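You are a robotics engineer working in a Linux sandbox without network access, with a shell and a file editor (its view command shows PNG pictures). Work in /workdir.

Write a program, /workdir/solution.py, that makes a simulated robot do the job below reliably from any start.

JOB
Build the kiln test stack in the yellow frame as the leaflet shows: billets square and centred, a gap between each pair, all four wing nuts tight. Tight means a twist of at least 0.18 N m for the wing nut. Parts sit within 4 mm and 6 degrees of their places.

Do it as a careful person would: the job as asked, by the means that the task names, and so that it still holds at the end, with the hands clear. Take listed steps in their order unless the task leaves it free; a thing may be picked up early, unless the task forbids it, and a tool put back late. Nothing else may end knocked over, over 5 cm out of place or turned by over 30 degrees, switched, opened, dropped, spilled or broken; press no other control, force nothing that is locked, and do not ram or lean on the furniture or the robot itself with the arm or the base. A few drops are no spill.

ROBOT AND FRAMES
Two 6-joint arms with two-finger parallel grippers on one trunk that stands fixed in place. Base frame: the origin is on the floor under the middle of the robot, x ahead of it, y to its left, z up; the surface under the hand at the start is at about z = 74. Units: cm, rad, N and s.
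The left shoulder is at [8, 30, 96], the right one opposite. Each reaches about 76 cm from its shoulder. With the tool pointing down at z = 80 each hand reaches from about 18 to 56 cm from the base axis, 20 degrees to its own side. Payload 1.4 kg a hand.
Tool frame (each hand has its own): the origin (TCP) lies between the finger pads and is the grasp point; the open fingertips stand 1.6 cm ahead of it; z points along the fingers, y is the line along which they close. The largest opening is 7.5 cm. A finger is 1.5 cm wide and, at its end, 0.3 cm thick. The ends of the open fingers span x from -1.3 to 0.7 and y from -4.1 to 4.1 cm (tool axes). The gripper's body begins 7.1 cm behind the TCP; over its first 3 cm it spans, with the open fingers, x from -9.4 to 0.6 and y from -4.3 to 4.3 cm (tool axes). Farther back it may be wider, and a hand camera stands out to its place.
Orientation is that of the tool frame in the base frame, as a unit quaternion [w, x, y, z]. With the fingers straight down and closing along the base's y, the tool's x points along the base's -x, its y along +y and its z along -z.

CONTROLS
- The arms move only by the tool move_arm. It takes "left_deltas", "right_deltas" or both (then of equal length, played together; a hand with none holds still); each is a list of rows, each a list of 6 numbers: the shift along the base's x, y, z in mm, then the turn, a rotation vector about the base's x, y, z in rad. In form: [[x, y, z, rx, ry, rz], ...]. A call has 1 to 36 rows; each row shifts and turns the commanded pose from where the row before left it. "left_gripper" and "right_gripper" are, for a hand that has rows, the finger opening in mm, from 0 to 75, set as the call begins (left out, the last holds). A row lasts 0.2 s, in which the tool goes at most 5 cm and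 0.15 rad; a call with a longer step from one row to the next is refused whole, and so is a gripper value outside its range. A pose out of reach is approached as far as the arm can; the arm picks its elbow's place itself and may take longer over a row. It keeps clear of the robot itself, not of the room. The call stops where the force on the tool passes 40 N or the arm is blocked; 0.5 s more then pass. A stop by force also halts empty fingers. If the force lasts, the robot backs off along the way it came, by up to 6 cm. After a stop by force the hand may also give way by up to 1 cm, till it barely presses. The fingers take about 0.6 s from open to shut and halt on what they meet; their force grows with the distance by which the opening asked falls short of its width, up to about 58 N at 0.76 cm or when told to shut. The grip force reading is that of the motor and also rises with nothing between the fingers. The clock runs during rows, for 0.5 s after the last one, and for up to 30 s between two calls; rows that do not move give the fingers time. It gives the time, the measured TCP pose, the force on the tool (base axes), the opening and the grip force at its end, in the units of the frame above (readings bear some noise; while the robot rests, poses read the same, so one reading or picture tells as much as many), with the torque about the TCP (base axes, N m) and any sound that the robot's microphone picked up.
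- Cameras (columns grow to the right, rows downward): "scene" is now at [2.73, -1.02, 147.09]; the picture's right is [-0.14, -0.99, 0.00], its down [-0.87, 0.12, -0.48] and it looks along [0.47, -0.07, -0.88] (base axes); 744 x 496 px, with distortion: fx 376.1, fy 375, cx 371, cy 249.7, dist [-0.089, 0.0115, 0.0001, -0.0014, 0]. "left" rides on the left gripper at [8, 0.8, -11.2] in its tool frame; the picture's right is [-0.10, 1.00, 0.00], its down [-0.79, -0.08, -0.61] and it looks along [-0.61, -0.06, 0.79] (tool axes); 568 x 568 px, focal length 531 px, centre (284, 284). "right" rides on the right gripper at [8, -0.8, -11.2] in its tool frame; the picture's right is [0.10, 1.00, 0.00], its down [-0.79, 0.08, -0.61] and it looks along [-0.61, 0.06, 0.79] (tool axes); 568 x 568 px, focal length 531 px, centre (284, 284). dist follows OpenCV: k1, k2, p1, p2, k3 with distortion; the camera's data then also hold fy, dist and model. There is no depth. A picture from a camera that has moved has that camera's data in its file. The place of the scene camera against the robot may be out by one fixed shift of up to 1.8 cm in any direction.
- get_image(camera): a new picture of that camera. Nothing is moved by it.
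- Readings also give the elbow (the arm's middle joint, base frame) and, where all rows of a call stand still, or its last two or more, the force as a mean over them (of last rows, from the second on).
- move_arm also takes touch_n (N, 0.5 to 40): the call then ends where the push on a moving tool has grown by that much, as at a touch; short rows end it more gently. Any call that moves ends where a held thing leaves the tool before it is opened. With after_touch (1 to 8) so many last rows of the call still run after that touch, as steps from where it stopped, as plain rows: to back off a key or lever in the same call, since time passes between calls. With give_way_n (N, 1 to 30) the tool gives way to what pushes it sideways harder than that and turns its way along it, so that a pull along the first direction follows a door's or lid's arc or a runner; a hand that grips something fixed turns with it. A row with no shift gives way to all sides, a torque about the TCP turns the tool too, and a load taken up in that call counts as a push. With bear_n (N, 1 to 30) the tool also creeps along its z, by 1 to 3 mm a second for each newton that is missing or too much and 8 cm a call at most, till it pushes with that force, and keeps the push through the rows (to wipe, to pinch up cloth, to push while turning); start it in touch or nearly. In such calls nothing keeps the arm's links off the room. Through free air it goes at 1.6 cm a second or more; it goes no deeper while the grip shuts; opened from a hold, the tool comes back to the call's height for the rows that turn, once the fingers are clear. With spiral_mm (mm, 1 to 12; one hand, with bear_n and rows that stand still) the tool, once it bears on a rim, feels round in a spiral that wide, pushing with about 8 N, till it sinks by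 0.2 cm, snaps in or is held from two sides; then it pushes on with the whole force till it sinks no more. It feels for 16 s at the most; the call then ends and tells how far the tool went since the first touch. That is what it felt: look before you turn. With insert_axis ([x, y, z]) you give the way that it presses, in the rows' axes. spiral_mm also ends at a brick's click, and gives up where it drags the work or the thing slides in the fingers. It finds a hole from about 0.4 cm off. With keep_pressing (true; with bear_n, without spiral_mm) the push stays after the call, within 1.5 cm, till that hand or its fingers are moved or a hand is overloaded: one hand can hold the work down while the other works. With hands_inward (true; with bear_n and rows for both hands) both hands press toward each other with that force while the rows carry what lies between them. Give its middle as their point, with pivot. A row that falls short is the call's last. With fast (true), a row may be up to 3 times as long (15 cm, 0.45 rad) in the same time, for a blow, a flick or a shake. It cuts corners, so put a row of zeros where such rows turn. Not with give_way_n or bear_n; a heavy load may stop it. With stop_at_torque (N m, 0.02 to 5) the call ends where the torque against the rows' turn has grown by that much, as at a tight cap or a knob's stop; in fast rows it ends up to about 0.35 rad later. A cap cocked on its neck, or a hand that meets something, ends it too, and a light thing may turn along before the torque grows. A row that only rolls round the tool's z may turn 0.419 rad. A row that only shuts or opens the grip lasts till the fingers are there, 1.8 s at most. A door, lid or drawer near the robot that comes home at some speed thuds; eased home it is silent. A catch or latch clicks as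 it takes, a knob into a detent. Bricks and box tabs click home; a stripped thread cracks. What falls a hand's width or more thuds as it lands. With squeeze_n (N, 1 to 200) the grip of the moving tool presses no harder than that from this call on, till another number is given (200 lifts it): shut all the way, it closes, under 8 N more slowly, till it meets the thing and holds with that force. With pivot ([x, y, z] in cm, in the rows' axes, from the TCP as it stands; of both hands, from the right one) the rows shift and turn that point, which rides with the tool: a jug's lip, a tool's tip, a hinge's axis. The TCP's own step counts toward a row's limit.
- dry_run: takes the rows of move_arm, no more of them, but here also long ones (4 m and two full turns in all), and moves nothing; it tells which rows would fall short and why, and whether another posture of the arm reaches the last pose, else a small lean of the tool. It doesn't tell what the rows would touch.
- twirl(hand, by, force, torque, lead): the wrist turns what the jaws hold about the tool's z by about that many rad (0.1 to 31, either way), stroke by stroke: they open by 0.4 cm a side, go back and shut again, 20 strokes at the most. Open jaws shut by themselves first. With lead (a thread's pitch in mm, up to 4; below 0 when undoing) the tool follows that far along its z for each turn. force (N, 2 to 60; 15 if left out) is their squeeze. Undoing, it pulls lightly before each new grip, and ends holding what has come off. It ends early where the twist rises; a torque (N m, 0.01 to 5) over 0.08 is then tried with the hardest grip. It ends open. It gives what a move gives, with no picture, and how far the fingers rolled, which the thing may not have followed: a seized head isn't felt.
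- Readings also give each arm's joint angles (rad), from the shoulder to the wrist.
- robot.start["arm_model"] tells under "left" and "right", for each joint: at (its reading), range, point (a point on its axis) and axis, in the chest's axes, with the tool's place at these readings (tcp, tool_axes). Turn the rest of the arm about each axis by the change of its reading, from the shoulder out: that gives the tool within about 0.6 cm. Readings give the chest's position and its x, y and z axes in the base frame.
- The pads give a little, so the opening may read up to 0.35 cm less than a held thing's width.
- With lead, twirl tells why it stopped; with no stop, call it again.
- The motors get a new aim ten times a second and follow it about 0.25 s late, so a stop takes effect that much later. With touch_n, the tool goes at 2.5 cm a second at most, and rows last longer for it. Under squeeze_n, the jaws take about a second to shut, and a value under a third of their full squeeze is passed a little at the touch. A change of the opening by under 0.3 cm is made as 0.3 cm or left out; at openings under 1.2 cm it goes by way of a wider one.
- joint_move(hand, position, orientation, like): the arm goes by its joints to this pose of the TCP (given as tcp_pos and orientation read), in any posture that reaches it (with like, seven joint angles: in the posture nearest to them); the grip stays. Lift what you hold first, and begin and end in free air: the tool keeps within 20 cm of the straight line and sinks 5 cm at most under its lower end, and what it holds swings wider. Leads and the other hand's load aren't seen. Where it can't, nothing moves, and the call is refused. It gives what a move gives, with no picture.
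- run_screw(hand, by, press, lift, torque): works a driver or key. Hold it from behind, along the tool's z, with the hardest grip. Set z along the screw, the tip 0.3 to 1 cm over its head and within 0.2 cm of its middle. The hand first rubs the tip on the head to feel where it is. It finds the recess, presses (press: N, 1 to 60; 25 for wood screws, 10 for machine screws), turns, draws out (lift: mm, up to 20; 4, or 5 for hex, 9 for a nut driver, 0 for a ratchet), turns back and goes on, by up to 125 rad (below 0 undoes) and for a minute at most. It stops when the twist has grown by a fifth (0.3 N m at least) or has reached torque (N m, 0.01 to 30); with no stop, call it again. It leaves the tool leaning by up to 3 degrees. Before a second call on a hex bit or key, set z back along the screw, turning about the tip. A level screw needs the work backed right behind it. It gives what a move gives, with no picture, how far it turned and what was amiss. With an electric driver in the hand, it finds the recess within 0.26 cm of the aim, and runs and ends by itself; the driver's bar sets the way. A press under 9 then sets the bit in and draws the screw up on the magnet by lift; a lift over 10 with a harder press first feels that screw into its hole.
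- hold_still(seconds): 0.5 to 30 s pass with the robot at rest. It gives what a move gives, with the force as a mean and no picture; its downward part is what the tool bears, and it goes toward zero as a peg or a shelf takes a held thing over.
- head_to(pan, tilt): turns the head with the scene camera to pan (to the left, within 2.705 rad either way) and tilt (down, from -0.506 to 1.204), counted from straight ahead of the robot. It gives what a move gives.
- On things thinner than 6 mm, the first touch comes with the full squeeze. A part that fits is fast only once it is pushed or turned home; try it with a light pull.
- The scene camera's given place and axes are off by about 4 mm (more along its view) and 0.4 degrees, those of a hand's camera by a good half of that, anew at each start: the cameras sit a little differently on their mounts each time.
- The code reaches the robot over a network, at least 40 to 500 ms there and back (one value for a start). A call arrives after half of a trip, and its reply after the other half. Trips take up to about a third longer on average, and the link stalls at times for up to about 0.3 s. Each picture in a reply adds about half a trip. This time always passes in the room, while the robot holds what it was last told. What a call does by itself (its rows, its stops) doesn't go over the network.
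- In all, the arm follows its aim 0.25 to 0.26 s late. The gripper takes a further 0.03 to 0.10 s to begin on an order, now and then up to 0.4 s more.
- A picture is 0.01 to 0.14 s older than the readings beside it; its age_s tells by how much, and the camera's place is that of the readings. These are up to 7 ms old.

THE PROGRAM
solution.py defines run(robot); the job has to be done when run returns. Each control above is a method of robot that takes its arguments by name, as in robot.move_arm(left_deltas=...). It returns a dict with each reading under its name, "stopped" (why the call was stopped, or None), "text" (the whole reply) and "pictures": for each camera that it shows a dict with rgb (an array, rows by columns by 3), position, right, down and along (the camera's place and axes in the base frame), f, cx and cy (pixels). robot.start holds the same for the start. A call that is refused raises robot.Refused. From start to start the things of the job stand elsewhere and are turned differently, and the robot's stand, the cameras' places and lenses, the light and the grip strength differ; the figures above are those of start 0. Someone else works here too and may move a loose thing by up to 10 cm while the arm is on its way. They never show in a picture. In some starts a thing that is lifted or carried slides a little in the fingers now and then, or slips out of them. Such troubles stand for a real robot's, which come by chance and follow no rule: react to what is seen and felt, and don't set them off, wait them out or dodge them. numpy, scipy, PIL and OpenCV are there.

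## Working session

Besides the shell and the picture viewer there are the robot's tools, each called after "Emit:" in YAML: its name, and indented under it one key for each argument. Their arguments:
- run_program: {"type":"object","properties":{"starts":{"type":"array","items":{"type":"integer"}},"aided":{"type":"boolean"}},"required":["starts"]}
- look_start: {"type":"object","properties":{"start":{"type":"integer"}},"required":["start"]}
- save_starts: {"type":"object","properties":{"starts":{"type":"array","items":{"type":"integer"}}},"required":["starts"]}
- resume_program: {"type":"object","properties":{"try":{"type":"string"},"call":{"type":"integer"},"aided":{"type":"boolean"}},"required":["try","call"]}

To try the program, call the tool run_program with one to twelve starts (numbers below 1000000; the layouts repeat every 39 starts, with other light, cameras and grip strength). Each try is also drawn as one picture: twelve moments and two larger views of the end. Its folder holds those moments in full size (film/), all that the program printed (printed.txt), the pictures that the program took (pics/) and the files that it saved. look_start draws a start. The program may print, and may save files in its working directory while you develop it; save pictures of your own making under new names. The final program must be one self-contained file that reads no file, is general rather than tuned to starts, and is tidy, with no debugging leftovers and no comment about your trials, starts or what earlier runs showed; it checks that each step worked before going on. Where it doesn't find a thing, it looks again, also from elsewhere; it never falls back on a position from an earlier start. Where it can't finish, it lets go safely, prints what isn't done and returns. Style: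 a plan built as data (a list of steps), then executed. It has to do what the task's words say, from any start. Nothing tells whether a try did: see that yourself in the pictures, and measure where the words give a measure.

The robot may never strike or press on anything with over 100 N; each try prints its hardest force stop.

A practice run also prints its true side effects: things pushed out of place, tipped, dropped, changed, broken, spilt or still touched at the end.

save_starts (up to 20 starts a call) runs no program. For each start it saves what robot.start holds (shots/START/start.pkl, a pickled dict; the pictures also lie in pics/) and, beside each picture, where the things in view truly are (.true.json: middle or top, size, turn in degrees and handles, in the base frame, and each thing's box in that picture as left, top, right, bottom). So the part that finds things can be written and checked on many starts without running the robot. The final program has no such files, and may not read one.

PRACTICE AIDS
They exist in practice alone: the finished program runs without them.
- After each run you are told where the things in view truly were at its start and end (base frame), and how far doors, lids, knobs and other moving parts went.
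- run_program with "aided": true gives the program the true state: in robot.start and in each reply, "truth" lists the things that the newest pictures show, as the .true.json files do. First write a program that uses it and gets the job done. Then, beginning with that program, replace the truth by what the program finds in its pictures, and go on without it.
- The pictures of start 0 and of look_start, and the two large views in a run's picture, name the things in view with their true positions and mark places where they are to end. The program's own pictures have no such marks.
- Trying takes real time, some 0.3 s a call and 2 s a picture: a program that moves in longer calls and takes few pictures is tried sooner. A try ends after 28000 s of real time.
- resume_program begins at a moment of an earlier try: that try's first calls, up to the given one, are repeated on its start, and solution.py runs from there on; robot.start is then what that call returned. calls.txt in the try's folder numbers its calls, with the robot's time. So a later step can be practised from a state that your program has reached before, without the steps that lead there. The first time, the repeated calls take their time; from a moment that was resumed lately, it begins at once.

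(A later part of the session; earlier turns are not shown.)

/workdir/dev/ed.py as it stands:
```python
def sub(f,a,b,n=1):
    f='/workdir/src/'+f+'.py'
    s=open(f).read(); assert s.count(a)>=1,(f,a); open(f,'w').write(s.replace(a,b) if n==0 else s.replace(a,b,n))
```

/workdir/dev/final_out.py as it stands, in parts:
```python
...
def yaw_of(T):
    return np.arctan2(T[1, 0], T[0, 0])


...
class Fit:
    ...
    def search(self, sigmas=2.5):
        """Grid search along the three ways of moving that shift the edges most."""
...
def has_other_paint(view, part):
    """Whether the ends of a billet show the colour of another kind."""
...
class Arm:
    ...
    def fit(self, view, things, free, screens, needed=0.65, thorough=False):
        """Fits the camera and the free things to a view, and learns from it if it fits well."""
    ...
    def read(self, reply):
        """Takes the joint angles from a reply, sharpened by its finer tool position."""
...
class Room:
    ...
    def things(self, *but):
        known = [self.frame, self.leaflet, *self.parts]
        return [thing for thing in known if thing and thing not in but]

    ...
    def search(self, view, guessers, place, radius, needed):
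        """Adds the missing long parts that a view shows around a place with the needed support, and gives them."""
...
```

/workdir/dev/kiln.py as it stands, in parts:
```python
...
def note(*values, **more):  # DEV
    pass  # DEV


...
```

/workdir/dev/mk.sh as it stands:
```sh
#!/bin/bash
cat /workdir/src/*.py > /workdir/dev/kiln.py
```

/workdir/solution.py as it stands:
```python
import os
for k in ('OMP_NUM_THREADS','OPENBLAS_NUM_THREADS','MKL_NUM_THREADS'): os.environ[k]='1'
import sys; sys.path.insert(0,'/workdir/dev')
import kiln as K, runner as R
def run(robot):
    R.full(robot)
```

```bash
cd /workdir; cp -r src src_bak10; cat > /tmp/e.py <<'EOF'
from ed import sub
sub('g_scene', '''        found = arm.fit(view, [part], {part: doubt}, self.things(), needed) and not has_other_paint(view, part)
        note("found", part.kind, found, part.T[:3, 3], np.degrees(yaw_of(part.T)), view=view, things=[self.frame, part])
        return found
''', '''        return arm.fit(view, [part], {part: doubt}, self.things(), needed) and not has_other_paint(view, part)
''')
EOF
cd dev && PYTHONPATH=.:$PYTHONPATH python /tmp/e.py; cd ..; bash dev/mk.sh; python dev/final.py; python -m pyflakes dev/final_out.py 2>&1 | head; cp dev/final_out.py solution.py; python -c "
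import ast,sys
src=open('solution.py').read()
ast.parse(src)
import re
print([l for l in src.split('\n') if re.search(r'\b(open|note|pickle|truth|import os)\(?', l) and 'opening' not in l][:10])
"; ls runs | tail -15; du -sh runs
```

```text
unused in outline {'eye', 'step'}
unused globals set()
unused attrs set()
unused methods set()
2731 lines; longest 130 ; >140: 0 ; >130: 0
python3.13: No module named pyflakes
[]
047_start260
047_start261
048_start249
048_start259
048_start262
048_start263
048_start265
048_start266
048_start267
048_start268
048_start269
048_start270
048_start271
048_start303
kiln031.py
42G	runs
```

```bash
cd /workdir; du -sh runs/04[3-7]* 2>/dev/null | sort -h | tail -3; rm -f runs/04[0-6]*/ck_*.pkl runs/03*/ck_*.pkl; df -h . | tail -1; md5sum solution.py; cp solution.py dev/final_v1.py
```

```text
1.2G	runs/047_start259
1.2G	runs/047_start260
1.2G	runs/047_start261
/dev/vda        252G   38G   44G  47% /
4d5b25301b76587c29a6922f92fdf582  solution.py
```

Emit:
run_program:
  starts: [272,273,274,275,276,277,278,279,280,281,282,283]

```text
start 272: the program ran to its end; ended at 1953 s after 975 calls; force stops 0; side effects: none; picture: runs/049_start272/film.png
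truly, at the start (base frame, cm): red-ended billet middle [34.2, 22.5, 75.5], turned 7.0 degrees; red-ended billet middle [30.2, -20.9, 75.5], turned 5.0 degrees; drilled sticker middle [48.0, 32.0, 74.8], turned 1.0 degrees; drilled sticker middle [49.8, -22.6, 74.8], turned 0.0 degrees; green-ended billet middle [31.1, -12.3, 75.2], turned 4.0 degrees; green-ended billet middle [31.8, 39.1, 75.2], turned 3.0 degrees; drilled sticker middle [64.6, 43.7, 74.8], turned 71.0 degrees; drilled sticker middle [57.8, -16.8, 74.8], turned 164.0 degrees; blue-ended billet middle [32.7, 31.5, 74.9], turned -1.0 degrees; blue-ended billet middle [32.6, -29.3, 74.9], turned -3.0 degrees; clamp bar middle [53.0, 6.7, 74.9], turned -4.0 degrees; clamp bar middle [60.1, 13.3, 74.9], turned -11.0 degrees; wing nut middle [22.4, 48.7, 74.8], turned -56.0 degrees; wing nut middle [40.2, 50.3, 74.8], turned -111.0 degrees; wing nut middle [24.3, -36.3, 75.1], turned -16.0 degrees; wing nut middle [41.0, -38.5, 74.8], turned -27.0 degrees
truly, at the end (base frame, cm): red-ended billet middle [34.2, 4.9, 78.1], turned 90.0 degrees; drilled sticker middle [38.0, 11.9, 80.4], turned -90.0 degrees; drilled sticker middle [38.0, -2.1, 84.4], turned -90.0 degrees; green-ended billet middle [34.3, 4.8, 82.4], turned 90.0 degrees; green-ended billet middle [41.8, 5.1, 82.4], turned -90.0 degrees; drilled sticker middle [38.0, -2.0, 80.4], turned 90.0 degrees; drilled sticker middle [38.1, 11.9, 84.4], turned 90.0 degrees; blue-ended billet middle [41.8, 5.0, 86.1], turned -90.0 degrees; blue-ended billet middle [34.3, 5.0, 86.0], turned 90.0 degrees; clamp bar middle [38.1, 11.9, 87.8], turned 90.0 degrees; clamp bar middle [37.9, -2.0, 87.9], turned 90.0 degrees; wing nut middle [29.8,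 12.0, 89.8], turned 1.0 degrees; wing nut middle [46.2, 12.0, 89.9], turned -115.0 degrees; wing nut middle [29.8, -2.0, 89.8], turned 44.0 degrees; wing nut middle [46.2, -2.0, 89.9], turned -132.0 degrees
set on a wing nut: the nut slipped out of the fingers
The stack is built and its four wing nuts are tight.

start 273: the program ran to its end; ended at 2184 s after 1013 calls; force stops 0; side effects: none; picture: runs/049_start273/film.png
truly, at the start (base frame, cm): red-ended billet middle [32.0, 7.5, 75.5], turned 10.0 degrees; red-ended billet middle [34.4, -36.1, 75.5], turned 1.0 degrees; drilled sticker middle [48.9, 15.4, 74.8], turned -2.0 degrees; drilled sticker middle [51.6, -31.9, 74.8], turned -158.0 degrees; green-ended billet middle [31.9, -26.4, 75.2], turned -2.0 degrees; green-ended billet middle [33.9, 25.5, 75.2], turned 12.0 degrees; drilled sticker middle [65.3, 19.7, 74.8], turned -108.0 degrees; drilled sticker middle [61.2, -32.6, 74.8], turned -2.0 degrees; blue-ended billet middle [35.0, 16.1, 74.9], turned 0.0 degrees; blue-ended billet middle [37.5, -46.1, 74.9], turned 3.0 degrees; clamp bar middle [53.5, -10.7, 74.9], turned 3.0 degrees; clamp bar middle [60.6, -4.3, 74.9], turned -3.0 degrees; wing nut middle [27.3, 35.6, 74.8], turned -12.0 degrees; wing nut middle [52.9, 36.2, 74.8], turned -112.0 degrees; wing nut middle [24.2, -54.9, 74.8], turned 59.0 degrees; wing nut middle [38.5, -52.4, 75.1], turned -8.0 degrees
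truly, at the end (base frame, cm): red-ended billet middle [34.2, -10.0, 78.1], turned 90.0 degrees; red-ended billet middle [41.6, -10.0, 78.1], turned 90.0 degrees; drilled sticker middle [37.9, -3.1, 80.4], turned 90.0 degrees; drilled sticker middle [38.0, -17.0, 80.4], turned -90.0 degrees; green-ended billet middle [41.7, -10.0, 82.4], turned 90.0 degrees; green-ended billet middle [34.5, -9.9, 82.3], turned -90.0 degrees; drilled sticker middle [38.1, -3.1, 84.3], turned -90.0 degrees; drilled sticker middle [38.0, -17.1, 84.3], turned 90.0 degrees; blue-ended billet middle [34.5, -10.0, 86.0], turned -90.0 degrees; blue-ended billet middle [41.8, -10.1, 86.1], turned 90.0 degrees; clamp bar middle [38.0, -3.1, 87.8], turned -90.0 degrees; clamp bar middle [38.1, -17.0, 87.8], turned 90.0 degrees; wing nut middle [29.8, -3.0, 89.8], turned 164.0 degrees; wing nut middle [46.2, -3.0, 89.9], turned 111.0 degrees; wing nut middle [29.8, -17.0, 89.8], turned -77.0 degrees; wing nut middle [46.2, -17.0, 89.9], turned 111.0 degrees
set on a wing nut: the nut slipped out of the fingers
The stack is built and its four wing nuts are tight.

start 274: the program ran to its end; ended at 1957 s after 869 calls; force stops 0; side effects: none; picture: runs/049_start274/film.png
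truly, at the start (base frame, cm): red-ended billet middle [32.1, 3.4, 75.5], turned 1.0 degrees; red-ended billet middle [32.6, -40.5, 75.5], turned 0.0 degrees; drilled sticker middle [47.2, 13.5, 74.8], turned 4.0 degrees; drilled sticker middle [47.9, -45.7, 74.8], turned 2.0 degrees; green-ended billet middle [34.2, -31.6, 75.2], turned -4.0 degrees; green-ended billet middle [33.3, 20.3, 75.2], turned 9.0 degrees; drilled sticker middle [60.7, 16.8, 74.8], turned -12.0 degrees; drilled sticker middle [54.1, -46.1, 74.8], turned -8.0 degrees; blue-ended billet middle [33.8, 10.8, 74.9], turned -3.0 degrees; blue-ended billet middle [31.5, -50.4, 74.9], turned 0.0 degrees; clamp bar middle [53.2, -16.2, 74.9], turned -3.0 degrees; clamp bar middle [57.7, -15.0, 74.9], turned 0.0 degrees; wing nut middle [36.0, 34.1, 74.8], turned 56.0 degrees; wing nut middle [43.5, 28.6, 75.1], turned -9.0 degrees; wing nut middle [33.3, -59.4, 74.8], turned -13.0 degrees; wing nut middle [46.6, -59.2, 74.8], turned -20.0 degrees
truly, at the end (base frame, cm): red-ended billet middle [34.3, -15.1, 78.1], turned 90.0 degrees; red-ended billet middle [41.5, -15.1, 78.1], turned 90.0 degrees; drilled sticker middle [38.1, -8.1, 84.4], turned 90.0 degrees; drilled sticker middle [38.1, -8.1, 80.4], turned 90.0 degrees; green-ended billet middle [41.7, -15.2, 82.4], turned 90.0 degrees; green-ended billet middle [34.3, -14.9, 82.4], turned -90.0 degrees; drilled sticker middle [37.9, -22.1, 84.3], turned 90.0 degrees; drilled sticker middle [38.0, -22.0, 80.4], turned 90.0 degrees; blue-ended billet middle [34.3, -15.1, 86.0], turned -91.0 degrees; blue-ended billet middle [41.9, -15.2, 86.1], turned 89.0 degrees; clamp bar middle [38.1, -22.1, 87.8], turned -90.0 degrees; clamp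 bar middle [38.1, -8.1, 87.9], turned -90.0 degrees; wing nut middle [29.8, -8.0, 89.8], turned 161.0 degrees; wing nut middle [46.2, -8.0, 89.9], turned -112.0 degrees; wing nut middle [29.8, -22.0, 89.8], turned -53.0 degrees; wing nut middle [46.2, -22.0, 89.9], turned 100.0 degrees
The stack is built and its four wing nuts are tight.

start 275: the program ran to its end; ended at 2337 s after 1045 calls; force stops 0; side effects: none; picture: runs/049_start275/film.png
truly, at the start (base frame, cm): red-ended billet middle [43.0, 26.5, 75.5], turned 4.0 degrees; red-ended billet middle [42.4, -17.1, 75.5], turned 4.0 degrees; drilled sticker middle [52.4, 44.1, 74.8], turned 7.0 degrees; drilled sticker middle [39.8, -42.0, 74.8], turned 105.0 degrees; green-ended billet middle [37.6, -6.7, 75.2], turned 4.0 degrees; green-ended billet middle [36.2, 45.5, 75.2], turned 2.0 degrees; drilled sticker middle [59.9, 39.9, 74.8], turned 5.0 degrees; drilled sticker middle [72.0, -21.5, 74.8], turned -33.0 degrees; blue-ended billet middle [37.3, 37.2, 74.9], turned 7.0 degrees; blue-ended billet middle [48.7, -25.7, 74.9], turned -7.0 degrees; clamp bar middle [58.0, 12.1, 74.9], turned -9.0 degrees; clamp bar middle [66.3, 11.6, 74.9], turned -178.0 degrees; wing nut middle [28.0, 55.3, 75.1], turned -5.0 degrees; wing nut middle [34.3, 55.9, 75.1], turned -25.0 degrees; wing nut middle [27.9, -26.2, 75.1], turned -23.0 degrees; wing nut middle [52.7, -33.4, 75.1], turned -5.0 degrees
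truly, at the end (base frame, cm): red-ended billet middle [39.2, 9.9, 78.1], turned 90.0 degrees; drilled sticker middle [43.1, 17.0, 80.4], turned -90.0 degrees; drilled sticker middle [43.0, 3.1, 80.4], turned 90.0 degrees; green-ended billet middle [39.2, 10.0, 82.3], turned 90.0 degrees; green-ended billet middle [46.6, 9.9, 82.4], turned -90.0 degrees; drilled sticker middle [43.1, 16.9, 84.4], turned -90.0 degrees; drilled sticker middle [43.0, 2.9, 84.3], turned -90.0 degrees; blue-ended billet middle [39.2, 10.0, 86.0], turned -90.0 degrees; blue-ended billet middle [46.8, 10.0, 86.1], turned 90.0 degrees; clamp bar middle [42.9, 17.0, 87.8], turned 90.0 degrees; clamp bar middle [43.0, 2.9, 87.8], turned -90.0 degrees; wing nut middle [34.8, 17.0, 89.8], turned 46.0 degrees; wing nut middle [51.2, 17.0, 89.9], turned -106.0 degrees; wing nut middle [34.8, 3.0, 89.8], turned 115.0 degrees; wing nut middle [51.2, 3.0, 89.9], turned -55.0 degrees
thread on a sticker: the sticker isn't where it was
The stack is built and its four wing nuts are tight.

start 276: the program ran to its end; ended at 2274 s after 1139 calls; force stops 0; side effects: none; picture: runs/049_start276/film.png
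truly, at the start (base frame, cm): red-ended billet middle [44.0, 12.1, 75.5], turned -1.0 degrees; red-ended billet middle [41.5, -31.4, 75.5], turned 2.0 degrees; drilled sticker middle [58.0, 23.6, 74.8], turned -3.0 degrees; drilled sticker middle [48.9, -17.8, 74.8], turned 90.0 degrees; green-ended billet middle [44.5, -23.7, 75.2], turned 3.0 degrees; green-ended billet middle [40.1, 29.4, 75.2], turned 3.0 degrees; drilled sticker middle [72.9, 28.2, 74.8], turned -133.0 degrees; drilled sticker middle [64.0, -38.8, 74.8], turned -59.0 degrees; blue-ended billet middle [42.6, 21.5, 74.9], turned -2.0 degrees; blue-ended billet middle [41.3, -42.1, 74.9], turned 2.0 degrees; clamp bar middle [63.0, -11.5, 74.9], turned 1.0 degrees; clamp bar middle [70.4, -1.8, 74.9], turned 173.0 degrees; wing nut middle [56.4, 42.5, 74.8], turned -94.0 degrees; wing nut middle [45.9, 37.1, 75.1], turned 27.0 degrees; wing nut middle [36.9, -48.6, 74.8], turned -88.0 degrees; wing nut middle [49.0, -52.5, 74.8], turned 136.0 degrees
truly, at the end (base frame, cm): red-ended billet middle [44.1, -5.0, 78.1], turned -90.0 degrees; drilled sticker middle [48.0, 2.0, 80.4], turned 89.0 degrees; drilled sticker middle [48.0, -12.1, 84.3], turned 90.0 degrees; green-ended billet middle [51.8, -5.0, 82.4], turned 91.0 degrees; green-ended billet middle [44.4, -5.0, 82.4], turned -90.0 degrees; drilled sticker middle [48.1, 1.9, 84.4], turned -90.0 degrees; drilled sticker middle [48.0, -12.0, 80.4], turned -90.0 degrees; blue-ended billet middle [44.5, -5.0, 86.0], turned -90.0 degrees; blue-ended billet middle [51.9, -5.0, 86.1], turned 90.0 degrees; clamp bar middle [48.0, 1.9, 87.8], turned -90.0 degrees; clamp bar middle [48.0, -12.1, 87.8], turned -90.0 degrees; wing nut middle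 [39.8, 2.0, 89.8], turned -157.0 degrees; wing nut middle [56.2, 2.0, 89.9], turned 63.0 degrees; wing nut middle [56.2, -12.0, 89.9], turned 110.0 degrees; wing nut middle [39.8, -12.0, 89.8], turned -40.0 degrees
thread on a sticker: the sticker slipped out of the fingers
The stack is built and its four wing nuts are tight.

start 277: the program ran to its end; ended at 1835 s after 896 calls; force stops 0; side effects: none; picture: runs/049_start277/film.png
truly, at the start (base frame, cm): red-ended billet middle [30.0, 13.1, 75.5], turned 2.0 degrees; red-ended billet middle [29.8, -29.8, 75.5], turned -1.0 degrees; drilled sticker middle [43.5, 22.1, 74.8], turned -2.0 degrees; drilled sticker middle [43.4, -29.6, 74.8], turned 1.0 degrees; green-ended billet middle [27.8, -21.0, 75.2], turned -9.0 degrees; green-ended billet middle [29.5, 29.5, 75.2], turned 3.0 degrees; drilled sticker middle [56.0, 27.9, 74.8], turned 129.0 degrees; drilled sticker middle [61.4, -36.7, 74.8], turned 47.0 degrees; blue-ended billet middle [29.0, 22.2, 74.9], turned 0.0 degrees; blue-ended billet middle [26.6, -39.6, 74.9], turned -5.0 degrees; clamp bar middle [48.0, -15.7, 74.9], turned -178.0 degrees; clamp bar middle [54.0, -5.2, 74.9], turned 6.0 degrees; wing nut middle [23.3, 39.8, 74.8], turned 103.0 degrees; wing nut middle [42.1, 36.6, 74.8], turned 152.0 degrees; wing nut middle [27.6, -50.6, 74.8], turned 41.0 degrees; wing nut middle [39.0, -47.6, 75.1], turned -8.0 degrees
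truly, at the end (base frame, cm): red-ended billet middle [29.3, -5.2, 78.1], turned 90.0 degrees; red-ended billet middle [36.7, -5.1, 78.1], turned 90.0 degrees; drilled sticker middle [32.9, 1.9, 80.4], turned 90.0 degrees; drilled sticker middle [32.9, -12.0, 80.4], turned -89.0 degrees; green-ended billet middle [29.2, -5.1, 82.3], turned 90.0 degrees; green-ended billet middle [36.8, -4.9, 82.4], turned -90.0 degrees; drilled sticker middle [32.9, -12.1, 84.3], turned 90.0 degrees; drilled sticker middle [33.1, 1.9, 84.3], turned 90.0 degrees; blue-ended billet middle [36.8, -4.8, 86.0], turned -90.0 degrees; blue-ended billet middle [29.3, -4.9, 86.0], turned 90.0 degrees; clamp bar middle [32.9, -12.1, 87.8], turned 90.0 degrees; clamp bar middle [32.9, 1.9, 87.8], turned -90.0 degrees; wing nut middle [24.8, 2.0, 89.8], turned 172.0 degrees; wing nut middle [41.2, 2.0, 89.8], turned -16.0 degrees; wing nut middle [24.8, -12.0, 89.8], turned -26.0 degrees; wing nut middle [41.2, -12.0, 89.9], turned 117.0 degrees
The stack is built and its four wing nuts are tight.

start 278: the program ran to its end; ended at 2214 s after 1079 calls; force stops 0; side effects: none; picture: runs/049_start278/film.png
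truly, at the start (base frame, cm): red-ended billet middle [40.3, 27.1, 75.5], turned 3.0 degrees; red-ended billet middle [36.7, -17.2, 75.5], turned -3.0 degrees; drilled sticker middle [44.2, 57.3, 74.8], turned 89.0 degrees; drilled sticker middle [53.4, -17.6, 74.8], turned -1.0 degrees; green-ended billet middle [36.2, -8.4, 75.2], turned -7.0 degrees; green-ended billet middle [37.8, 46.0, 75.2], turned 9.0 degrees; drilled sticker middle [62.7, 41.8, 74.8], turned -166.0 degrees; drilled sticker middle [68.8, -26.7, 74.8], turned -146.0 degrees; blue-ended billet middle [39.3, 36.5, 74.9], turned 5.0 degrees; blue-ended billet middle [39.7, -26.5, 74.9], turned 5.0 degrees; clamp bar middle [57.3, 10.0, 74.9], turned -4.0 degrees; clamp bar middle [63.0, 6.9, 74.9], turned -1.0 degrees; wing nut middle [36.9, 53.3, 75.1], turned -6.0 degrees; wing nut middle [52.6, 43.9, 75.1], turned -38.0 degrees; wing nut middle [27.8, -36.5, 74.8], turned -62.0 degrees; wing nut middle [55.2, -35.4, 74.8], turned -77.0 degrees
truly, at the end (base frame, cm): red-ended billet middle [39.3, 10.0, 78.1], turned 90.0 degrees; drilled sticker middle [43.1, 17.0, 80.4], turned 90.0 degrees; drilled sticker middle [43.0, 3.1, 80.4], turned -90.0 degrees; green-ended billet middle [39.3, 9.9, 82.3], turned 90.0 degrees; green-ended billet middle [46.7, 10.0, 82.4], turned -90.0 degrees; drilled sticker middle [43.0, 2.9, 84.3], turned -90.0 degrees; drilled sticker middle [43.1, 17.1, 84.3], turned -90.0 degrees; blue-ended billet middle [46.8, 10.1, 86.1], turned -90.0 degrees; blue-ended billet middle [39.4, 10.0, 86.0], turned 90.0 degrees; clamp bar middle [43.0, 2.9, 87.8], turned 90.0 degrees; clamp bar middle [43.0, 17.0, 87.8], turned -90.0 degrees; wing nut middle [34.8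, 17.0, 89.8], turned 3.0 degrees; wing nut middle [51.2, 17.0, 89.9], turned -108.0 degrees; wing nut middle [34.8, 3.0, 89.8], turned 138.0 degrees; wing nut middle [51.2, 3.0, 89.9], turned -121.0 degrees
thread on a bar: the bar isn't where it was
set on a wing nut: the nut slipped out of the fingers
The stack is built and its four wing nuts are tight.

start 279: the program ran to its end; ended at 2219 s after 1130 calls; force stops 0; side effects: none; picture: runs/049_start279/film.png
truly, at the start (base frame, cm): red-ended billet middle [36.3, 12.5, 75.5], turned 0.0 degrees; red-ended billet middle [38.9, -31.5, 75.5], turned 3.0 degrees; drilled sticker middle [52.0, 26.3, 74.8], turned -11.0 degrees; drilled sticker middle [53.7, -33.1, 74.8], turned -1.0 degrees; green-ended billet middle [37.2, -23.4, 75.2], turned 5.0 degrees; green-ended billet middle [37.1, 29.3, 75.2], turned 2.0 degrees; drilled sticker middle [59.6, 21.0, 74.8], turned 172.0 degrees; drilled sticker middle [58.3, -28.8, 74.8], turned -1.0 degrees; blue-ended billet middle [36.0, 19.4, 74.9], turned 0.0 degrees; blue-ended billet middle [37.9, -41.1, 74.9], turned -2.0 degrees; clamp bar middle [56.6, -2.9, 74.9], turned 0.0 degrees; clamp bar middle [63.4, -17.5, 74.9], turned -1.0 degrees; wing nut middle [35.2, 37.2, 74.8], turned -151.0 degrees; wing nut middle [42.9, 41.0, 74.8], turned 31.0 degrees; wing nut middle [34.2, -47.9, 74.8], turned -133.0 degrees
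truly, at the end (base frame, cm): red-ended billet middle [39.3, -4.9, 78.1], turned -90.0 degrees; red-ended billet middle [46.6, -5.1, 78.1], turned 90.0 degrees; drilled sticker middle [43.1, 1.9, 84.4], turned -90.0 degrees; drilled sticker middle [42.9, 1.9, 80.4], turned 90.0 degrees; green-ended billet middle [46.7, -5.2, 82.4], turned 90.0 degrees; green-ended billet middle [39.2, -5.0, 82.4], turned -90.0 degrees; drilled sticker middle [43.0, -12.1, 84.3], turned -90.0 degrees; drilled sticker middle [43.0, -11.9, 80.4], turned -90.0 degrees; blue-ended billet middle [46.8, -5.1, 86.1], turned -90.0 degrees; blue-ended billet middle [39.3, -5.1, 86.0], turned 90.0 degrees; clamp bar middle [43.1, 1.9, 87.9], turned -90.0 degrees; clamp bar middle [43.0, -12.1, 87.8], turned -90.0 degrees; wing nut middle [51.2, 2.0, 89.9], turned 80.0 degrees; wing nut middle [34.8, 2.0, 89.8], turned -97.0 degrees; wing nut middle [34.8, -12.0, 89.8], turned -30.0 degrees; wing nut middle [51.2, -12.0, 89.9], turned 111.0 degrees
thread on a sticker: the sticker doesn't show in the fingers
thread on a sticker: the sticker slipped out of the fingers
The stack is built and its four wing nuts are tight.

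start 280: the program ran to its end; ended at 2535 s after 1116 calls; force stops 0; side effects: none; picture: runs/049_start280/film.png
truly, at the start (base frame, cm): red-ended billet middle [35.4, 2.7, 75.5], turned 2.0 degrees; red-ended billet middle [39.2, -41.6, 75.5], turned -4.0 degrees; drilled sticker middle [52.7, 12.5, 74.8], turned 1.0 degrees; drilled sticker middle [54.2, -45.4, 74.8], turned 1.0 degrees; green-ended billet middle [39.1, -32.6, 75.2], turned -4.0 degrees; green-ended billet middle [37.6, 20.6, 75.2], turned 5.0 degrees; drilled sticker middle [59.0, 11.8, 74.8], turned 178.0 degrees; drilled sticker middle [70.9, -51.0, 74.8], turned 20.0 degrees; blue-ended billet middle [36.9, 12.0, 74.9], turned 1.0 degrees; blue-ended billet middle [40.2, -50.6, 74.9], turned 0.0 degrees; clamp bar middle [57.7, -11.1, 74.9], turned 4.0 degrees; clamp bar middle [63.2, -21.2, 74.9], turned -2.0 degrees; wing nut middle [28.6, 32.3, 74.8], turned -163.0 degrees; wing nut middle [50.5, 30.7, 74.8], turned 90.0 degrees; wing nut middle [37.2, -61.4, 74.8], turned 98.0 degrees
truly, at the end (base frame, cm): red-ended billet middle [39.4, -14.9, 78.1], turned -90.0 degrees; red-ended billet middle [46.7, -15.1, 78.1], turned 90.0 degrees; drilled sticker middle [43.1, -22.1, 80.4], turned 90.0 degrees; drilled sticker middle [43.0, -8.1, 80.4], turned 90.0 degrees; green-ended billet middle [46.7, -15.1, 82.4], turned 90.0 degrees; green-ended billet middle [39.4, -15.0, 82.3], turned -90.0 degrees; drilled sticker middle [43.1, -8.1, 84.3], turned -90.0 degrees; drilled sticker middle [43.0, -22.1, 84.3], turned 90.0 degrees; blue-ended billet middle [39.3, -15.1, 86.0], turned -90.0 degrees; blue-ended billet middle [46.9, -15.1, 86.0],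 turned 90.0 degrees; clamp bar middle [43.0, -8.1, 87.8], turned 90.0 degrees; clamp bar middle [43.0, -22.1, 87.8], turned -90.0 degrees; wing nut middle [34.8, -8.0, 89.8], turned 42.0 degrees; wing nut middle [51.2, -8.0, 89.9], turned 104.0 degrees; wing nut middle [34.8, -22.0, 89.8], turned -79.0 degrees; wing nut middle [51.2, -22.0, 89.9], turned -82.0 degrees
lay a red billet: the red isn't where it was
The stack is built and its four wing nuts are tight.

start 281: the program ran to its end; ended at 2272 s after 1015 calls; force stops 0; side effects: none; picture: runs/049_start281/film.png
truly, at the start (base frame, cm): red-ended billet middle [39.5, -2.7, 75.5], turned -5.0 degrees; red-ended billet middle [37.3, -45.9, 75.5], turned 179.0 degrees; drilled sticker middle [41.0, 33.4, 74.8], turned -79.0 degrees; green-ended billet middle [37.7, -38.3, 75.2], turned -1.0 degrees; green-ended billet middle [35.3, 16.8, 75.2], turned 0.0 degrees; drilled sticker middle [60.5, 15.2, 74.8], turned -169.0 degrees; drilled sticker middle [53.8, -46.0, 74.8], turned -165.0 degrees; blue-ended billet middle [40.4, 8.5, 74.9], turned 0.0 degrees; blue-ended billet middle [36.2, -54.2, 74.9], turned -4.0 degrees; clamp bar middle [57.9, -12.8, 74.9], turned -174.0 degrees; clamp bar middle [64.1, -19.5, 74.9], turned 7.0 degrees; wing nut middle [37.1, 25.2, 75.1], turned -37.0 degrees; wing nut middle [51.5, 15.2, 75.1], turned 5.0 degrees; wing nut middle [34.1, -66.1, 74.8], turned 90.0 degrees; wing nut middle [54.9, -64.1, 75.1], turned -34.0 degrees
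truly, at the end (base frame, cm): red-ended billet middle [39.4, -20.2, 78.1], turned 90.0 degrees; red-ended billet middle [46.6, -20.0, 78.1], turned -90.0 degrees; drilled sticker middle [43.1, -13.0, 84.4], turned -90.0 degrees; drilled sticker middle [43.0, -27.1, 84.4], turned 90.0 degrees; green-ended billet middle [46.7, -19.9, 82.4], turned 90.0 degrees; green-ended billet middle [39.3, -20.0, 82.4], turned 90.0 degrees; drilled sticker middle [42.9, -27.0, 80.4], turned -90.0 degrees; drilled sticker middle [43.1, -13.0, 80.4], turned -90.0 degrees; blue-ended billet middle [39.3, -19.9, 86.0], turned -90.0 degrees; blue-ended billet middle [46.7, -20.0, 86.1], turned 90.0 degrees; clamp bar middle [43.0, -27.0, 87.9], turned -90.0 degrees; clamp bar middle [43.0, -13.1, 87.8], turned -90.0 degrees; wing nut middle [34.8, -13.0, 89.8], turned 7.0 degrees; wing nut middle [51.2, -13.0, 89.9], turned 111.0 degrees; wing nut middle [34.8, -27.0, 89.8], turned -11.0 degrees; wing nut middle [51.2, -27.0, 89.9], turned -167.0 degrees
lay a green billet: the green isn't where it was
The stack is built and its four wing nuts are tight.

start 282: the program ran to its end; ended at 1927 s after 921 calls; force stops 0; side effects: none; picture: runs/049_start282/film.png
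truly, at the start (base frame, cm): red-ended billet middle [32.4, 1.3, 75.5], turned 8.0 degrees; red-ended billet middle [33.5, -41.5, 75.5], turned -2.0 degrees; drilled sticker middle [49.6, 12.2, 74.8], turned -4.0 degrees; drilled sticker middle [47.8, -42.2, 74.8], turned 2.0 degrees; green-ended billet middle [32.8, -32.9, 75.2], turned 5.0 degrees; green-ended billet middle [33.9, 20.6, 75.2], turned -8.0 degrees; drilled sticker middle [65.4, 13.1, 74.8], turned -43.0 degrees; drilled sticker middle [52.6, -47.2, 74.8], turned -3.0 degrees; blue-ended billet middle [33.4, 10.5, 74.9], turned 5.0 degrees; blue-ended billet middle [32.8, -49.9, 74.9], turned -1.0 degrees; clamp bar middle [52.9, -11.2, 74.9], turned 4.0 degrees; clamp bar middle [60.9, -22.8, 74.9], turned -179.0 degrees; wing nut middle [33.9, 30.0, 75.1], turned 2.0 degrees; wing nut middle [48.9, 30.8, 75.1], turned -24.0 degrees; wing nut middle [32.6, -58.7, 74.8], turned -143.0 degrees
truly, at the end (base frame, cm): red-ended billet middle [34.3, -15.2, 78.1], turned 90.0 degrees; red-ended billet middle [41.7, -15.0, 78.1], turned 90.0 degrees; drilled sticker middle [38.1, -8.1, 84.4], turned 90.0 degrees; drilled sticker middle [37.9, -8.1, 80.4], turned 90.0 degrees; green-ended billet middle [41.9, -15.2, 82.4], turned 90.0 degrees; green-ended billet middle [34.4, -15.0, 82.4], turned -90.0 degrees; drilled sticker middle [38.0, -22.1, 84.3], turned -90.0 degrees; drilled sticker middle [38.0, -22.0, 80.4], turned 90.0 degrees; blue-ended billet middle [34.5, -15.2, 86.0], turned 90.0 degrees; blue-ended billet middle [41.9, -15.1, 86.1], turned 90.0 degrees; clamp bar middle [38.1, -8.1, 87.9], turned -90.0 degrees; clamp bar middle [38.1, -22.1, 87.8], turned 90.0 degrees; wing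 nut middle [29.8, -8.0, 89.8], turned 67.0 degrees; wing nut middle [46.2, -8.0, 89.9], turned -105.0 degrees; wing nut middle [46.2, -22.0, 89.9], turned 100.0 degrees; wing nut middle [29.8, -22.0, 89.8], turned -75.0 degrees
set on a wing nut: the nut slipped out of the fingers
set on a wing nut: the fingers missed the nut
The stack is built and its four wing nuts are tight.

start 283: the program ran to its end; ended at 2864 s after 982 calls; force stops 0; side effects: none; picture: runs/049_start283/film.png
truly, at the start (base frame, cm): red-ended billet middle [25.9, 12.1, 75.5], turned 2.0 degrees; red-ended billet middle [29.8, -32.2, 75.5], turned -3.0 degrees; drilled sticker middle [43.0, 22.0, 74.8], turned 1.0 degrees; drilled sticker middle [44.4, -27.2, 74.8], turned 173.0 degrees; green-ended billet middle [28.5, -22.3, 75.2], turned -167.0 degrees; green-ended billet middle [27.4, 30.3, 75.2], turned -4.0 degrees; drilled sticker middle [49.9, 31.8, 74.8], turned 163.0 degrees; drilled sticker middle [53.9, -22.3, 74.8], turned -175.0 degrees; blue-ended billet middle [30.1, 22.2, 74.9], turned 3.0 degrees; blue-ended billet middle [28.5, -40.8, 74.9], turned 5.0 degrees; clamp bar middle [46.9, -5.4, 74.9], turned 2.0 degrees; clamp bar middle [54.3, 1.4, 74.9], turned -9.0 degrees; wing nut middle [25.4, 38.1, 75.1], turned 9.0 degrees; wing nut middle [26.3, 42.1, 75.1], turned -6.0 degrees; wing nut middle [20.1, -53.8, 74.8], turned 149.0 degrees; wing nut middle [37.3, -49.6, 74.8], turned 60.0 degrees
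truly, at the end (base frame, cm): red-ended billet middle [29.5, -5.0, 78.1], turned -90.0 degrees; drilled sticker middle [33.0, -12.0, 84.4], turned 89.0 degrees; drilled sticker middle [32.9, -11.9, 80.4], turned 90.0 degrees; green-ended billet middle [29.4, -4.8, 82.4], turned -90.0 degrees; green-ended billet middle [36.7, -4.8, 82.4], turned -90.0 degrees; drilled sticker middle [33.0, 2.0, 84.4], turned 90.0 degrees; drilled sticker middle [32.9, 2.0, 80.4], turned 90.0 degrees; blue-ended billet middle [36.7, -5.0, 86.1], turned -90.0 degrees; blue-ended billet middle [29.3, -5.0, 86.1], turned 90.0 degrees; clamp bar middle [32.9, 1.9, 87.9], turned 90.0 degrees; clamp bar middle [32.9, -12.0, 87.9], turned -90.0 degrees; wing nut middle [41.2, 2.0, 90.0], turned 135.0 degrees; wing nut middle [24.8, 2.0, 90.0], turned 132.0 degrees; wing nut middle [20.1, -53.8, 74.8], turned 149.0 degrees; wing nut middle [41.2, -12.0, 89.9], turned 39.0 degrees; steel tray middle [30.0, 86.0, 75.2], turned -90.0 degrees
lay a green billet: the green isn't where it was
set on a wing nut: no loose wing nut is in sight
set on a wing nut: no loose wing nut is in sight
set on a wing nut: no loose wing nut is in sight
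set on a wing nut: no loose wing nut is in sight
set on a wing nut: no loose wing nut is in sight
set on a wing nut: no loose wing nut is in sight
set on a wing nut: no loose wing nut is in sight
set on a wing nut: no loose wing nut is in sight
set on a wing nut: no loose wing nut is in sight
set on a wing nut: no loose wing nut is in sight
set on a wing nut: no loose wing nut is in sight
set on a wing nut: no loose wing nut is in sight
set on a wing nut: no loose wing nut is in sight
set on a wing nut: no loose wing nut is in sight
Not done: set on a wing nut, and the 6 steps after it.
```

View /workdir/runs/049_start283/film.png

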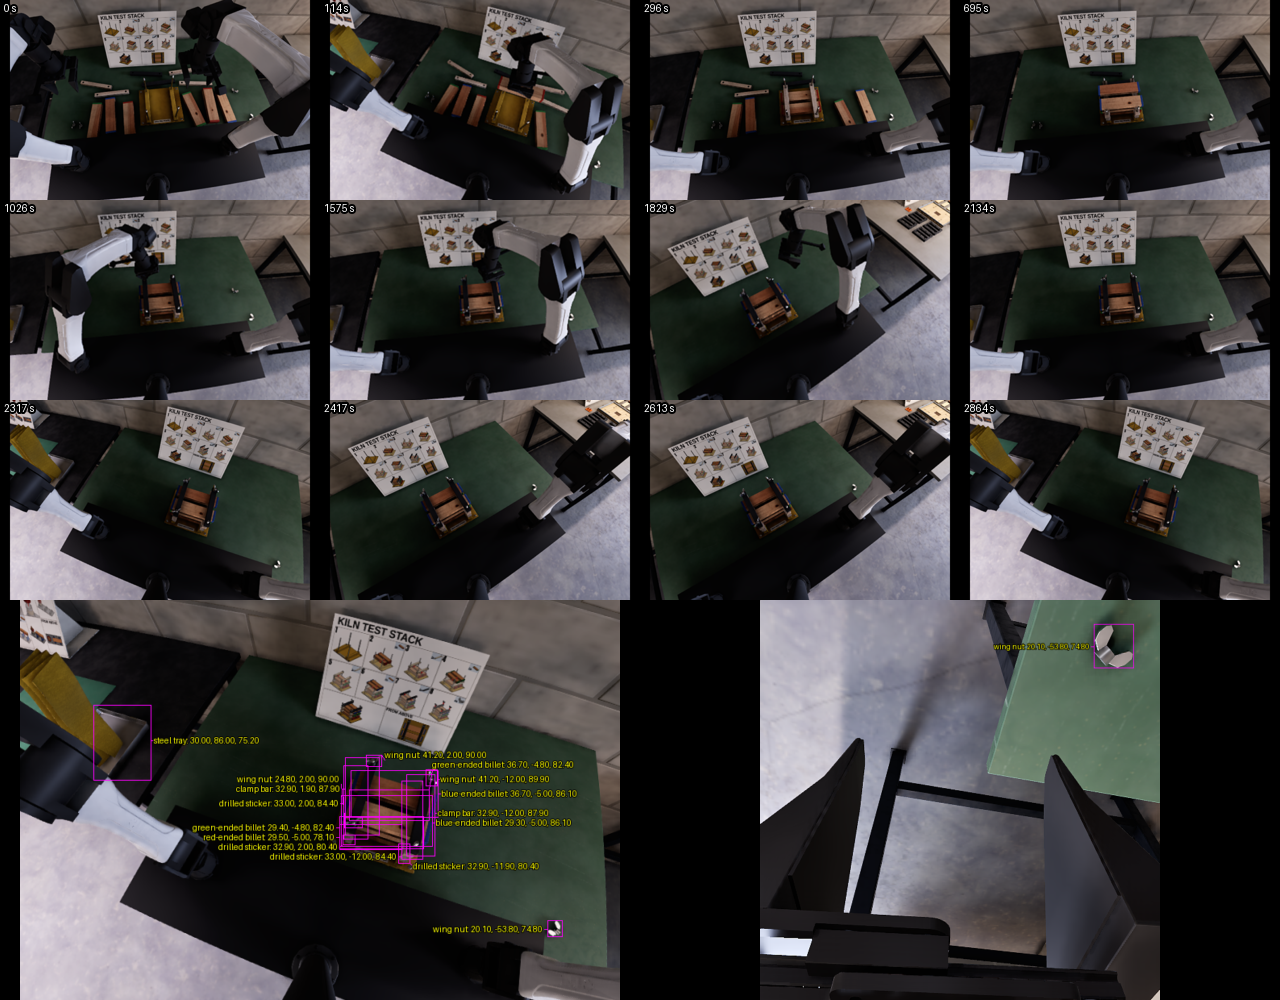

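```bash
cd /workdir; ls runs/049_start283 | head; ls runs/049_start283/pics | wc -l; ls runs/049_start283/pics | grep scene | grep png | tr '\n' ' '; grep -n -E "head_to|scene" runs/049_start283/calls.txt | head -70; cat dev/runner.py; cat dev/main_run.py; cat dev/rp.py
```

```text
calls.txt
film
film.png
pics
printed.txt
solution.py
536
000_scene.png 004_scene.png 007_scene.png 093_scene.png 1000_scene.png 1022_scene.png 1024_scene.png 153_scene.png 211_scene.png 250_scene.png 345_scene.png 367_scene.png 741_scene.png 754_scene.png 756_scene.png 758_scene.png 784_scene.png 812_scene.png 834_scene.png 852_scene.png 874_scene.png 876_scene.png 899_scene.png 901_scene.png 903_scene.png 925_scene.png 927_scene.png 929_scene.png 953_scene.png 975_scene.png 977_scene.png 979_scene.png 4:4 15.8 s head_to
72:72 184.3 s head_to
698:698 1733.1 s head_to
700:700 1736.0 s head_to
725:725 1840.5 s head_to
816:816 2223.1 s head_to
839:839 2314.2 s head_to
841:841 2316.7 s head_to
843:843 2319.7 s head_to
865:865 2411.2 s head_to
867:867 2413.7 s head_to
869:869 2416.7 s head_to
893:893 2513.3 s head_to
917:917 2609.8 s head_to
919:919 2612.8 s head_to
940:940 2695.5 s head_to
964:964 2789.7 s head_to
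"""dev only: runs the plan with notes and checkpoints"""
import pickle,os,sys,time,traceback
import numpy as np, cv2
import kiln as K
from wrap import Logged
from dbg import draw
def fmt(v):
    if isinstance(v,(float,np.floating)): return '%.2f'%v
    if isinstance(v,np.ndarray):
        if v.shape==(6,): return '['+' '.join('%.2f'%x for x in v[:3])+' | '+' '.join('%.1f'%np.degrees(x) for x in v[3:])+']'
        return '['+' '.join('%.2f'%x for x in v.ravel())+']'
    if isinstance(v,(list,tuple)): return '('+' '.join(fmt(x) for x in v)+')'
    return str(v)
class P(pickle.Pickler):
    def persistent_id(s,o):
        if isinstance(o,Logged): return 'robot'
        if isinstance(o,K.Shape):
            for k,v in K.SHAPES.items():
                if v is o: return 'shape:'+k
            if o is K.NUT_ANY_WAY: return 'NUT_ANY_WAY'
            for k,v in K.ON_EDGE.items():
                if v is o: return 'edge:'+k
def restore(path,robot):
    class U(pickle.Unpickler):
        def persistent_load(s,i): return robot if i=='robot' else K.SHAPES[i[6:]] if i.startswith('shape:') else K.ON_EDGE[i[5:]] if i.startswith('edge:') else getattr(K,i)
    return U(open(path,'rb')).load()
def setup(robot):
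    robot=Logged(robot); f=open('notes.txt','w'); os.makedirs('ov',exist_ok=True); cnt=[0]
    def note(*v,view=None,things=(),**k):
        s='%d '%robot.n+' '.join(fmt(x) for x in v)
        if view is not None:
            cnt[0]+=1; cv2.imwrite('ov/%03d.jpg'%cnt[0],draw(view,[t for t in things if t],text=f'{cnt[0]} #{robot.n} {v[0]}')); s+=f' <{cnt[0]}>'
        print(s,file=f,flush=True)
    K.note=note
    return robot
def checkpoint(room,name):
    P(open(f'ck_{name}.pkl','wb')).dump(room); K.note('CHECKPOINT',name,'call',room.robot.n,'t',max(a.reply.get('time',0) for a in room.arms))
def resume(robot,run,name):
    import glob
    return restore(glob.glob(f'/workdir/runs/{run}*')[0]+f'/ck_{name}.pkl',robot)
_resume=resume
def resume(robot,run,name):
    room=_resume(robot,run,name)
    if room.leaflet and not hasattr(room.leaflet.shape,'hulls'): room.leaflet.shape=K.Shape(boxes=room.leaflet.shape.boxes)
    return room
_resume2=resume
def resume(robot,run,name):
    room=_resume2(robot,run,name)
    if not hasattr(room,'blanks'): room.blanks=[]
    for a in room.arms:
        if not hasattr(a,'torque'): a.torque=np.zeros(3)
    return room
def full(robot,run=None,ck=None,stop=None,fix=None):
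    import resource
    cv2.setNumThreads(1)
    robot=setup(robot)
    room=resume(robot,run,ck) if run else K.Room(robot)
    if fix: fix(room)
    plan=K.make_plan()
    try:
        for i in range(int(ck)+1 if run else 0,stop or len(plan)):
            K.note('STEP',i,plan[i][0])
            if not K.carry_out(room,*plan[i]):
                K.give_up(room,plan[i:]); break
            if i in (13,15,23,24,25,26,28): audit(room,i)
            checkpoint(room,i)
        else: print('done')
    except Exception:
        print(traceback.format_exc()[-900:])
    print('cpu %.0f s, mem %.0f MB'%(time.process_time(),resource.getrusage(resource.RUSAGE_SELF).ru_maxrss/1024))
_resume3=resume
def resume(robot,run,name):
    room=_resume3(robot,run,name)
    if not hasattr(room,'top_billets'): room.top_billets=None
    for p in room.parts+[room.frame,room.leaflet]:
        if not hasattr(p,'fallen'): p.fallen=False
    for a in room.arms:
        if not hasattr(a,'surprise'): a.surprise=0
    return room
def audit(room,i):
    import copy
    F=room.frame.T
    ps=sorted([p for p in room.parts if p.placed and p.kind in('blue','bar')],key=lambda p:(p.kind,round(p.T[0,3]/3),p.T[1,3]))
    keep=[p.T for p in ps]
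    n=K.note; K.note=lambda *a,**k:None
    try: ok=room.oversee(ps)
    finally: K.note=n
    K.note('AUDIT',i,ok,*[np.r_[K.carry(K.inverse(F),p.T[:3,3])[:2],np.degrees(K.wrapped(K.yaw_of(p.T)-K.yaw_of(F),np.pi/2))] for p in ps])
    for p,T in zip(ps,keep): p.T=T
import os
for k in ('OMP_NUM_THREADS','OPENBLAS_NUM_THREADS','MKL_NUM_THREADS'): os.environ[k]='1'
import sys; sys.path.insert(0,'/workdir/dev')
import kiln as K, runner as R
def run(robot):
    R.full(robot)
"""replays a run from a checkpoint: rp.go(run, ck, hook)"""
from dbg import *
from wrap import *
import runner as R, re
def go(run,ck,hook=None,notes=False,until=10**9):
    d=glob.glob(f'/workdir/runs/{run}*')[0]
    n=int(re.search(r'CHECKPOINT %s call (\d+)'%ck,open(d+'/notes.txt').read()).group(1)) if ck is not None else 0
    rb=Replay(d,n); rb.L=rb.L[:until]
    room=R.restore(d+f'/ck_{ck}.pkl',rb) if ck is not None else K.Room(rb)
    if notes: K.note=lambda *v,**k: print(rb.n,' '.join(R.fmt(x) for x in v)[:150])
    if hook: hook(room,rb)
    try:
        for step in K.make_plan()[(ck+1 if ck is not None else 0):]:
            if not K.carry_out(room,*step): break
    except End as e: print(e)
    return room
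```

```bash
cd /workdir; cat dev/wrap.py; sed -n 1,12p runs/049_start283/calls.txt | cut -c1-250; cat runs/049_start283/pics/004_scene.json | head -c 900; ls runs/049_start283/pics | head -20; sed -n 690,728p runs/049_start283/calls.txt | cut -c1-160
```

```text
"""dev only: logs the calls of a run"""
import pickle,os,re,sys,json,glob,copy,time
import numpy as np, cv2
def strip(r):
    r=dict(r)
    if r.get('pictures'): r['pictures']={c:{k:v for k,v in p.items() if k!='rgb'} for c,p in r['pictures'].items()}
    return r
class Logged:
    def __init__(s,robot):
        s.robot=robot; s.start=robot.start; s.Refused=robot.Refused; s.n=0
        s.number=int(re.search(r'start(\d+)',os.getcwd()).group(1))
        s.f=open('log.pkl','wb'); pickle.dump(robot.start,s.f); s.f.flush()
    def __getattr__(s,name):
        if name.startswith('__'): raise AttributeError(name)
        def call(**k):
            t=time.time(); r=getattr(s.robot,name)(**k); s.n+=1
            pickle.dump((s.n,name,k,strip(r),time.time()-t),s.f); s.f.flush()
            return r
        return call
def load(run,pics=True):
    if not os.path.isdir(run): run=sorted(glob.glob(f'/workdir/runs/{run}*'))[0]
    f=open(run+'/log.pkl','rb'); start=pickle.load(f); L=[]
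    while True:
        try: L.append(pickle.load(f))
        except EOFError: break
    files={}
    for c in('scene','left','right'): files[c]=sorted(glob.glob(run+f'/pics/*_{c}.png'),key=lambda x:int(os.path.basename(x).split('_')[0]))
    for c in files:
        ps=[r['pictures'][c] for n,name,k,r,t in L if c in (r.get('pictures') or {})]
        for p,x in zip(ps[::-1],files[c][::-1]): p['file']=x
    return start,L
def with_rgb(p):
    return {**p,'rgb':cv2.imread(p['file'])[...,::-1].copy()}
class End(Exception): pass
class Replay(Logged):
    """feeds a run's replies back, from a call on"""
    def __init__(s,run,n=0):
        s.start,s.L=load(run); s.n=n; s.Refused=KeyError
    def __getattr__(s,name):
        if name.startswith('__'): raise AttributeError(name)
        def call(**k):
            if s.n>=len(s.L): raise End(f'end of log at {name}')
            n,nm,kk,r,t=s.L[s.n]
            if nm!=name: raise End(f'diverged at {n}: {name} for {nm}')
            s.n+=1; r=dict(r)
            if r.get('pictures'): r['pictures']={c:with_rgb(p) for c,p in r['pictures'].items()}
            return r
        return call
1 4.8 s move_arm
2 10.0 s move_arm
3 10.5 s get_image
4 15.8 s head_to
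5 16.2 s get_image
6 25.4 s move_arm
7 26.5 s move_arm
8 26.9 s get_image
9 31.9 s move_arm
10 32.3 s get_image
11 39.4 s move_arm
12 39.8 s get_image
{"position": [2.14, -0.7, 146.57], "right": [-0.104, -0.9946, 0.0], "down": [-0.9063, 0.0948, -0.4119], "along": [0.4096, -0.0428, -0.9112], "f": 354.6, "cx": 371.0, "cy": 249.7, "fy": 353.6, "dist": [-0.089, 0.0115, 0.0001, -0.0014, 0], "model": "radial", "age_s": 0.033}000_left.json
000_left.png
000_right.json
000_right.png
000_scene.json
000_scene.png
004_scene.json
004_scene.png
007_scene.json
007_scene.png
011_left.json
011_left.png
014_left.json
014_left.png
017_left.json
017_left.png
019_left.json
019_left.png
022_left.json
022_left.png
690 1713.1 s move_arm
691 1713.5 s get_image
692 1717.3 s move_arm
693 1718.4 s move_arm
694 1721.0 s move_arm
695 1729.2 s move_arm
696 1730.6 s move_arm
697 1731.0 s get_image
698 1733.1 s head_to
699 1733.5 s get_image
700 1736.0 s head_to
701 1736.6 s get_image
702 1744.6 s move_arm
703 1745.0 s get_image
704 1754.6 s move_arm
705 1755.1 s get_image
706 1767.5 s move_arm
707 1769.6 s move_arm
708 1770.0 s get_image
709 1777.0 s move_arm
710 1777.5 s get_image
711 1786.1 s move_arm
712 1788.9 s move_arm
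713 1796.8 s move_arm
714 1797.1 s get_image
715 1805.4 s move_arm
716 1811.7 s move_arm
717 1812.2 s get_image
718 1819.0 s move_arm
719 1826.1 s move_arm
720 1826.5 s get_image
721 1827.9 s move_arm
722 1829.1 s move_arm
723 1831.6 s move_arm
724 1838.7 s move_arm
725 1840.5 s head_to
726 1840.9 s get_image
727 1848.0 s move_arm
728 1848.5 s get_image
```

Emit:
save_starts:
  starts: [283]

```text
shots/283: start.pkl, pics/000_scene.true.json, pics/000_right.true.json, pics/000_left.true.json
```

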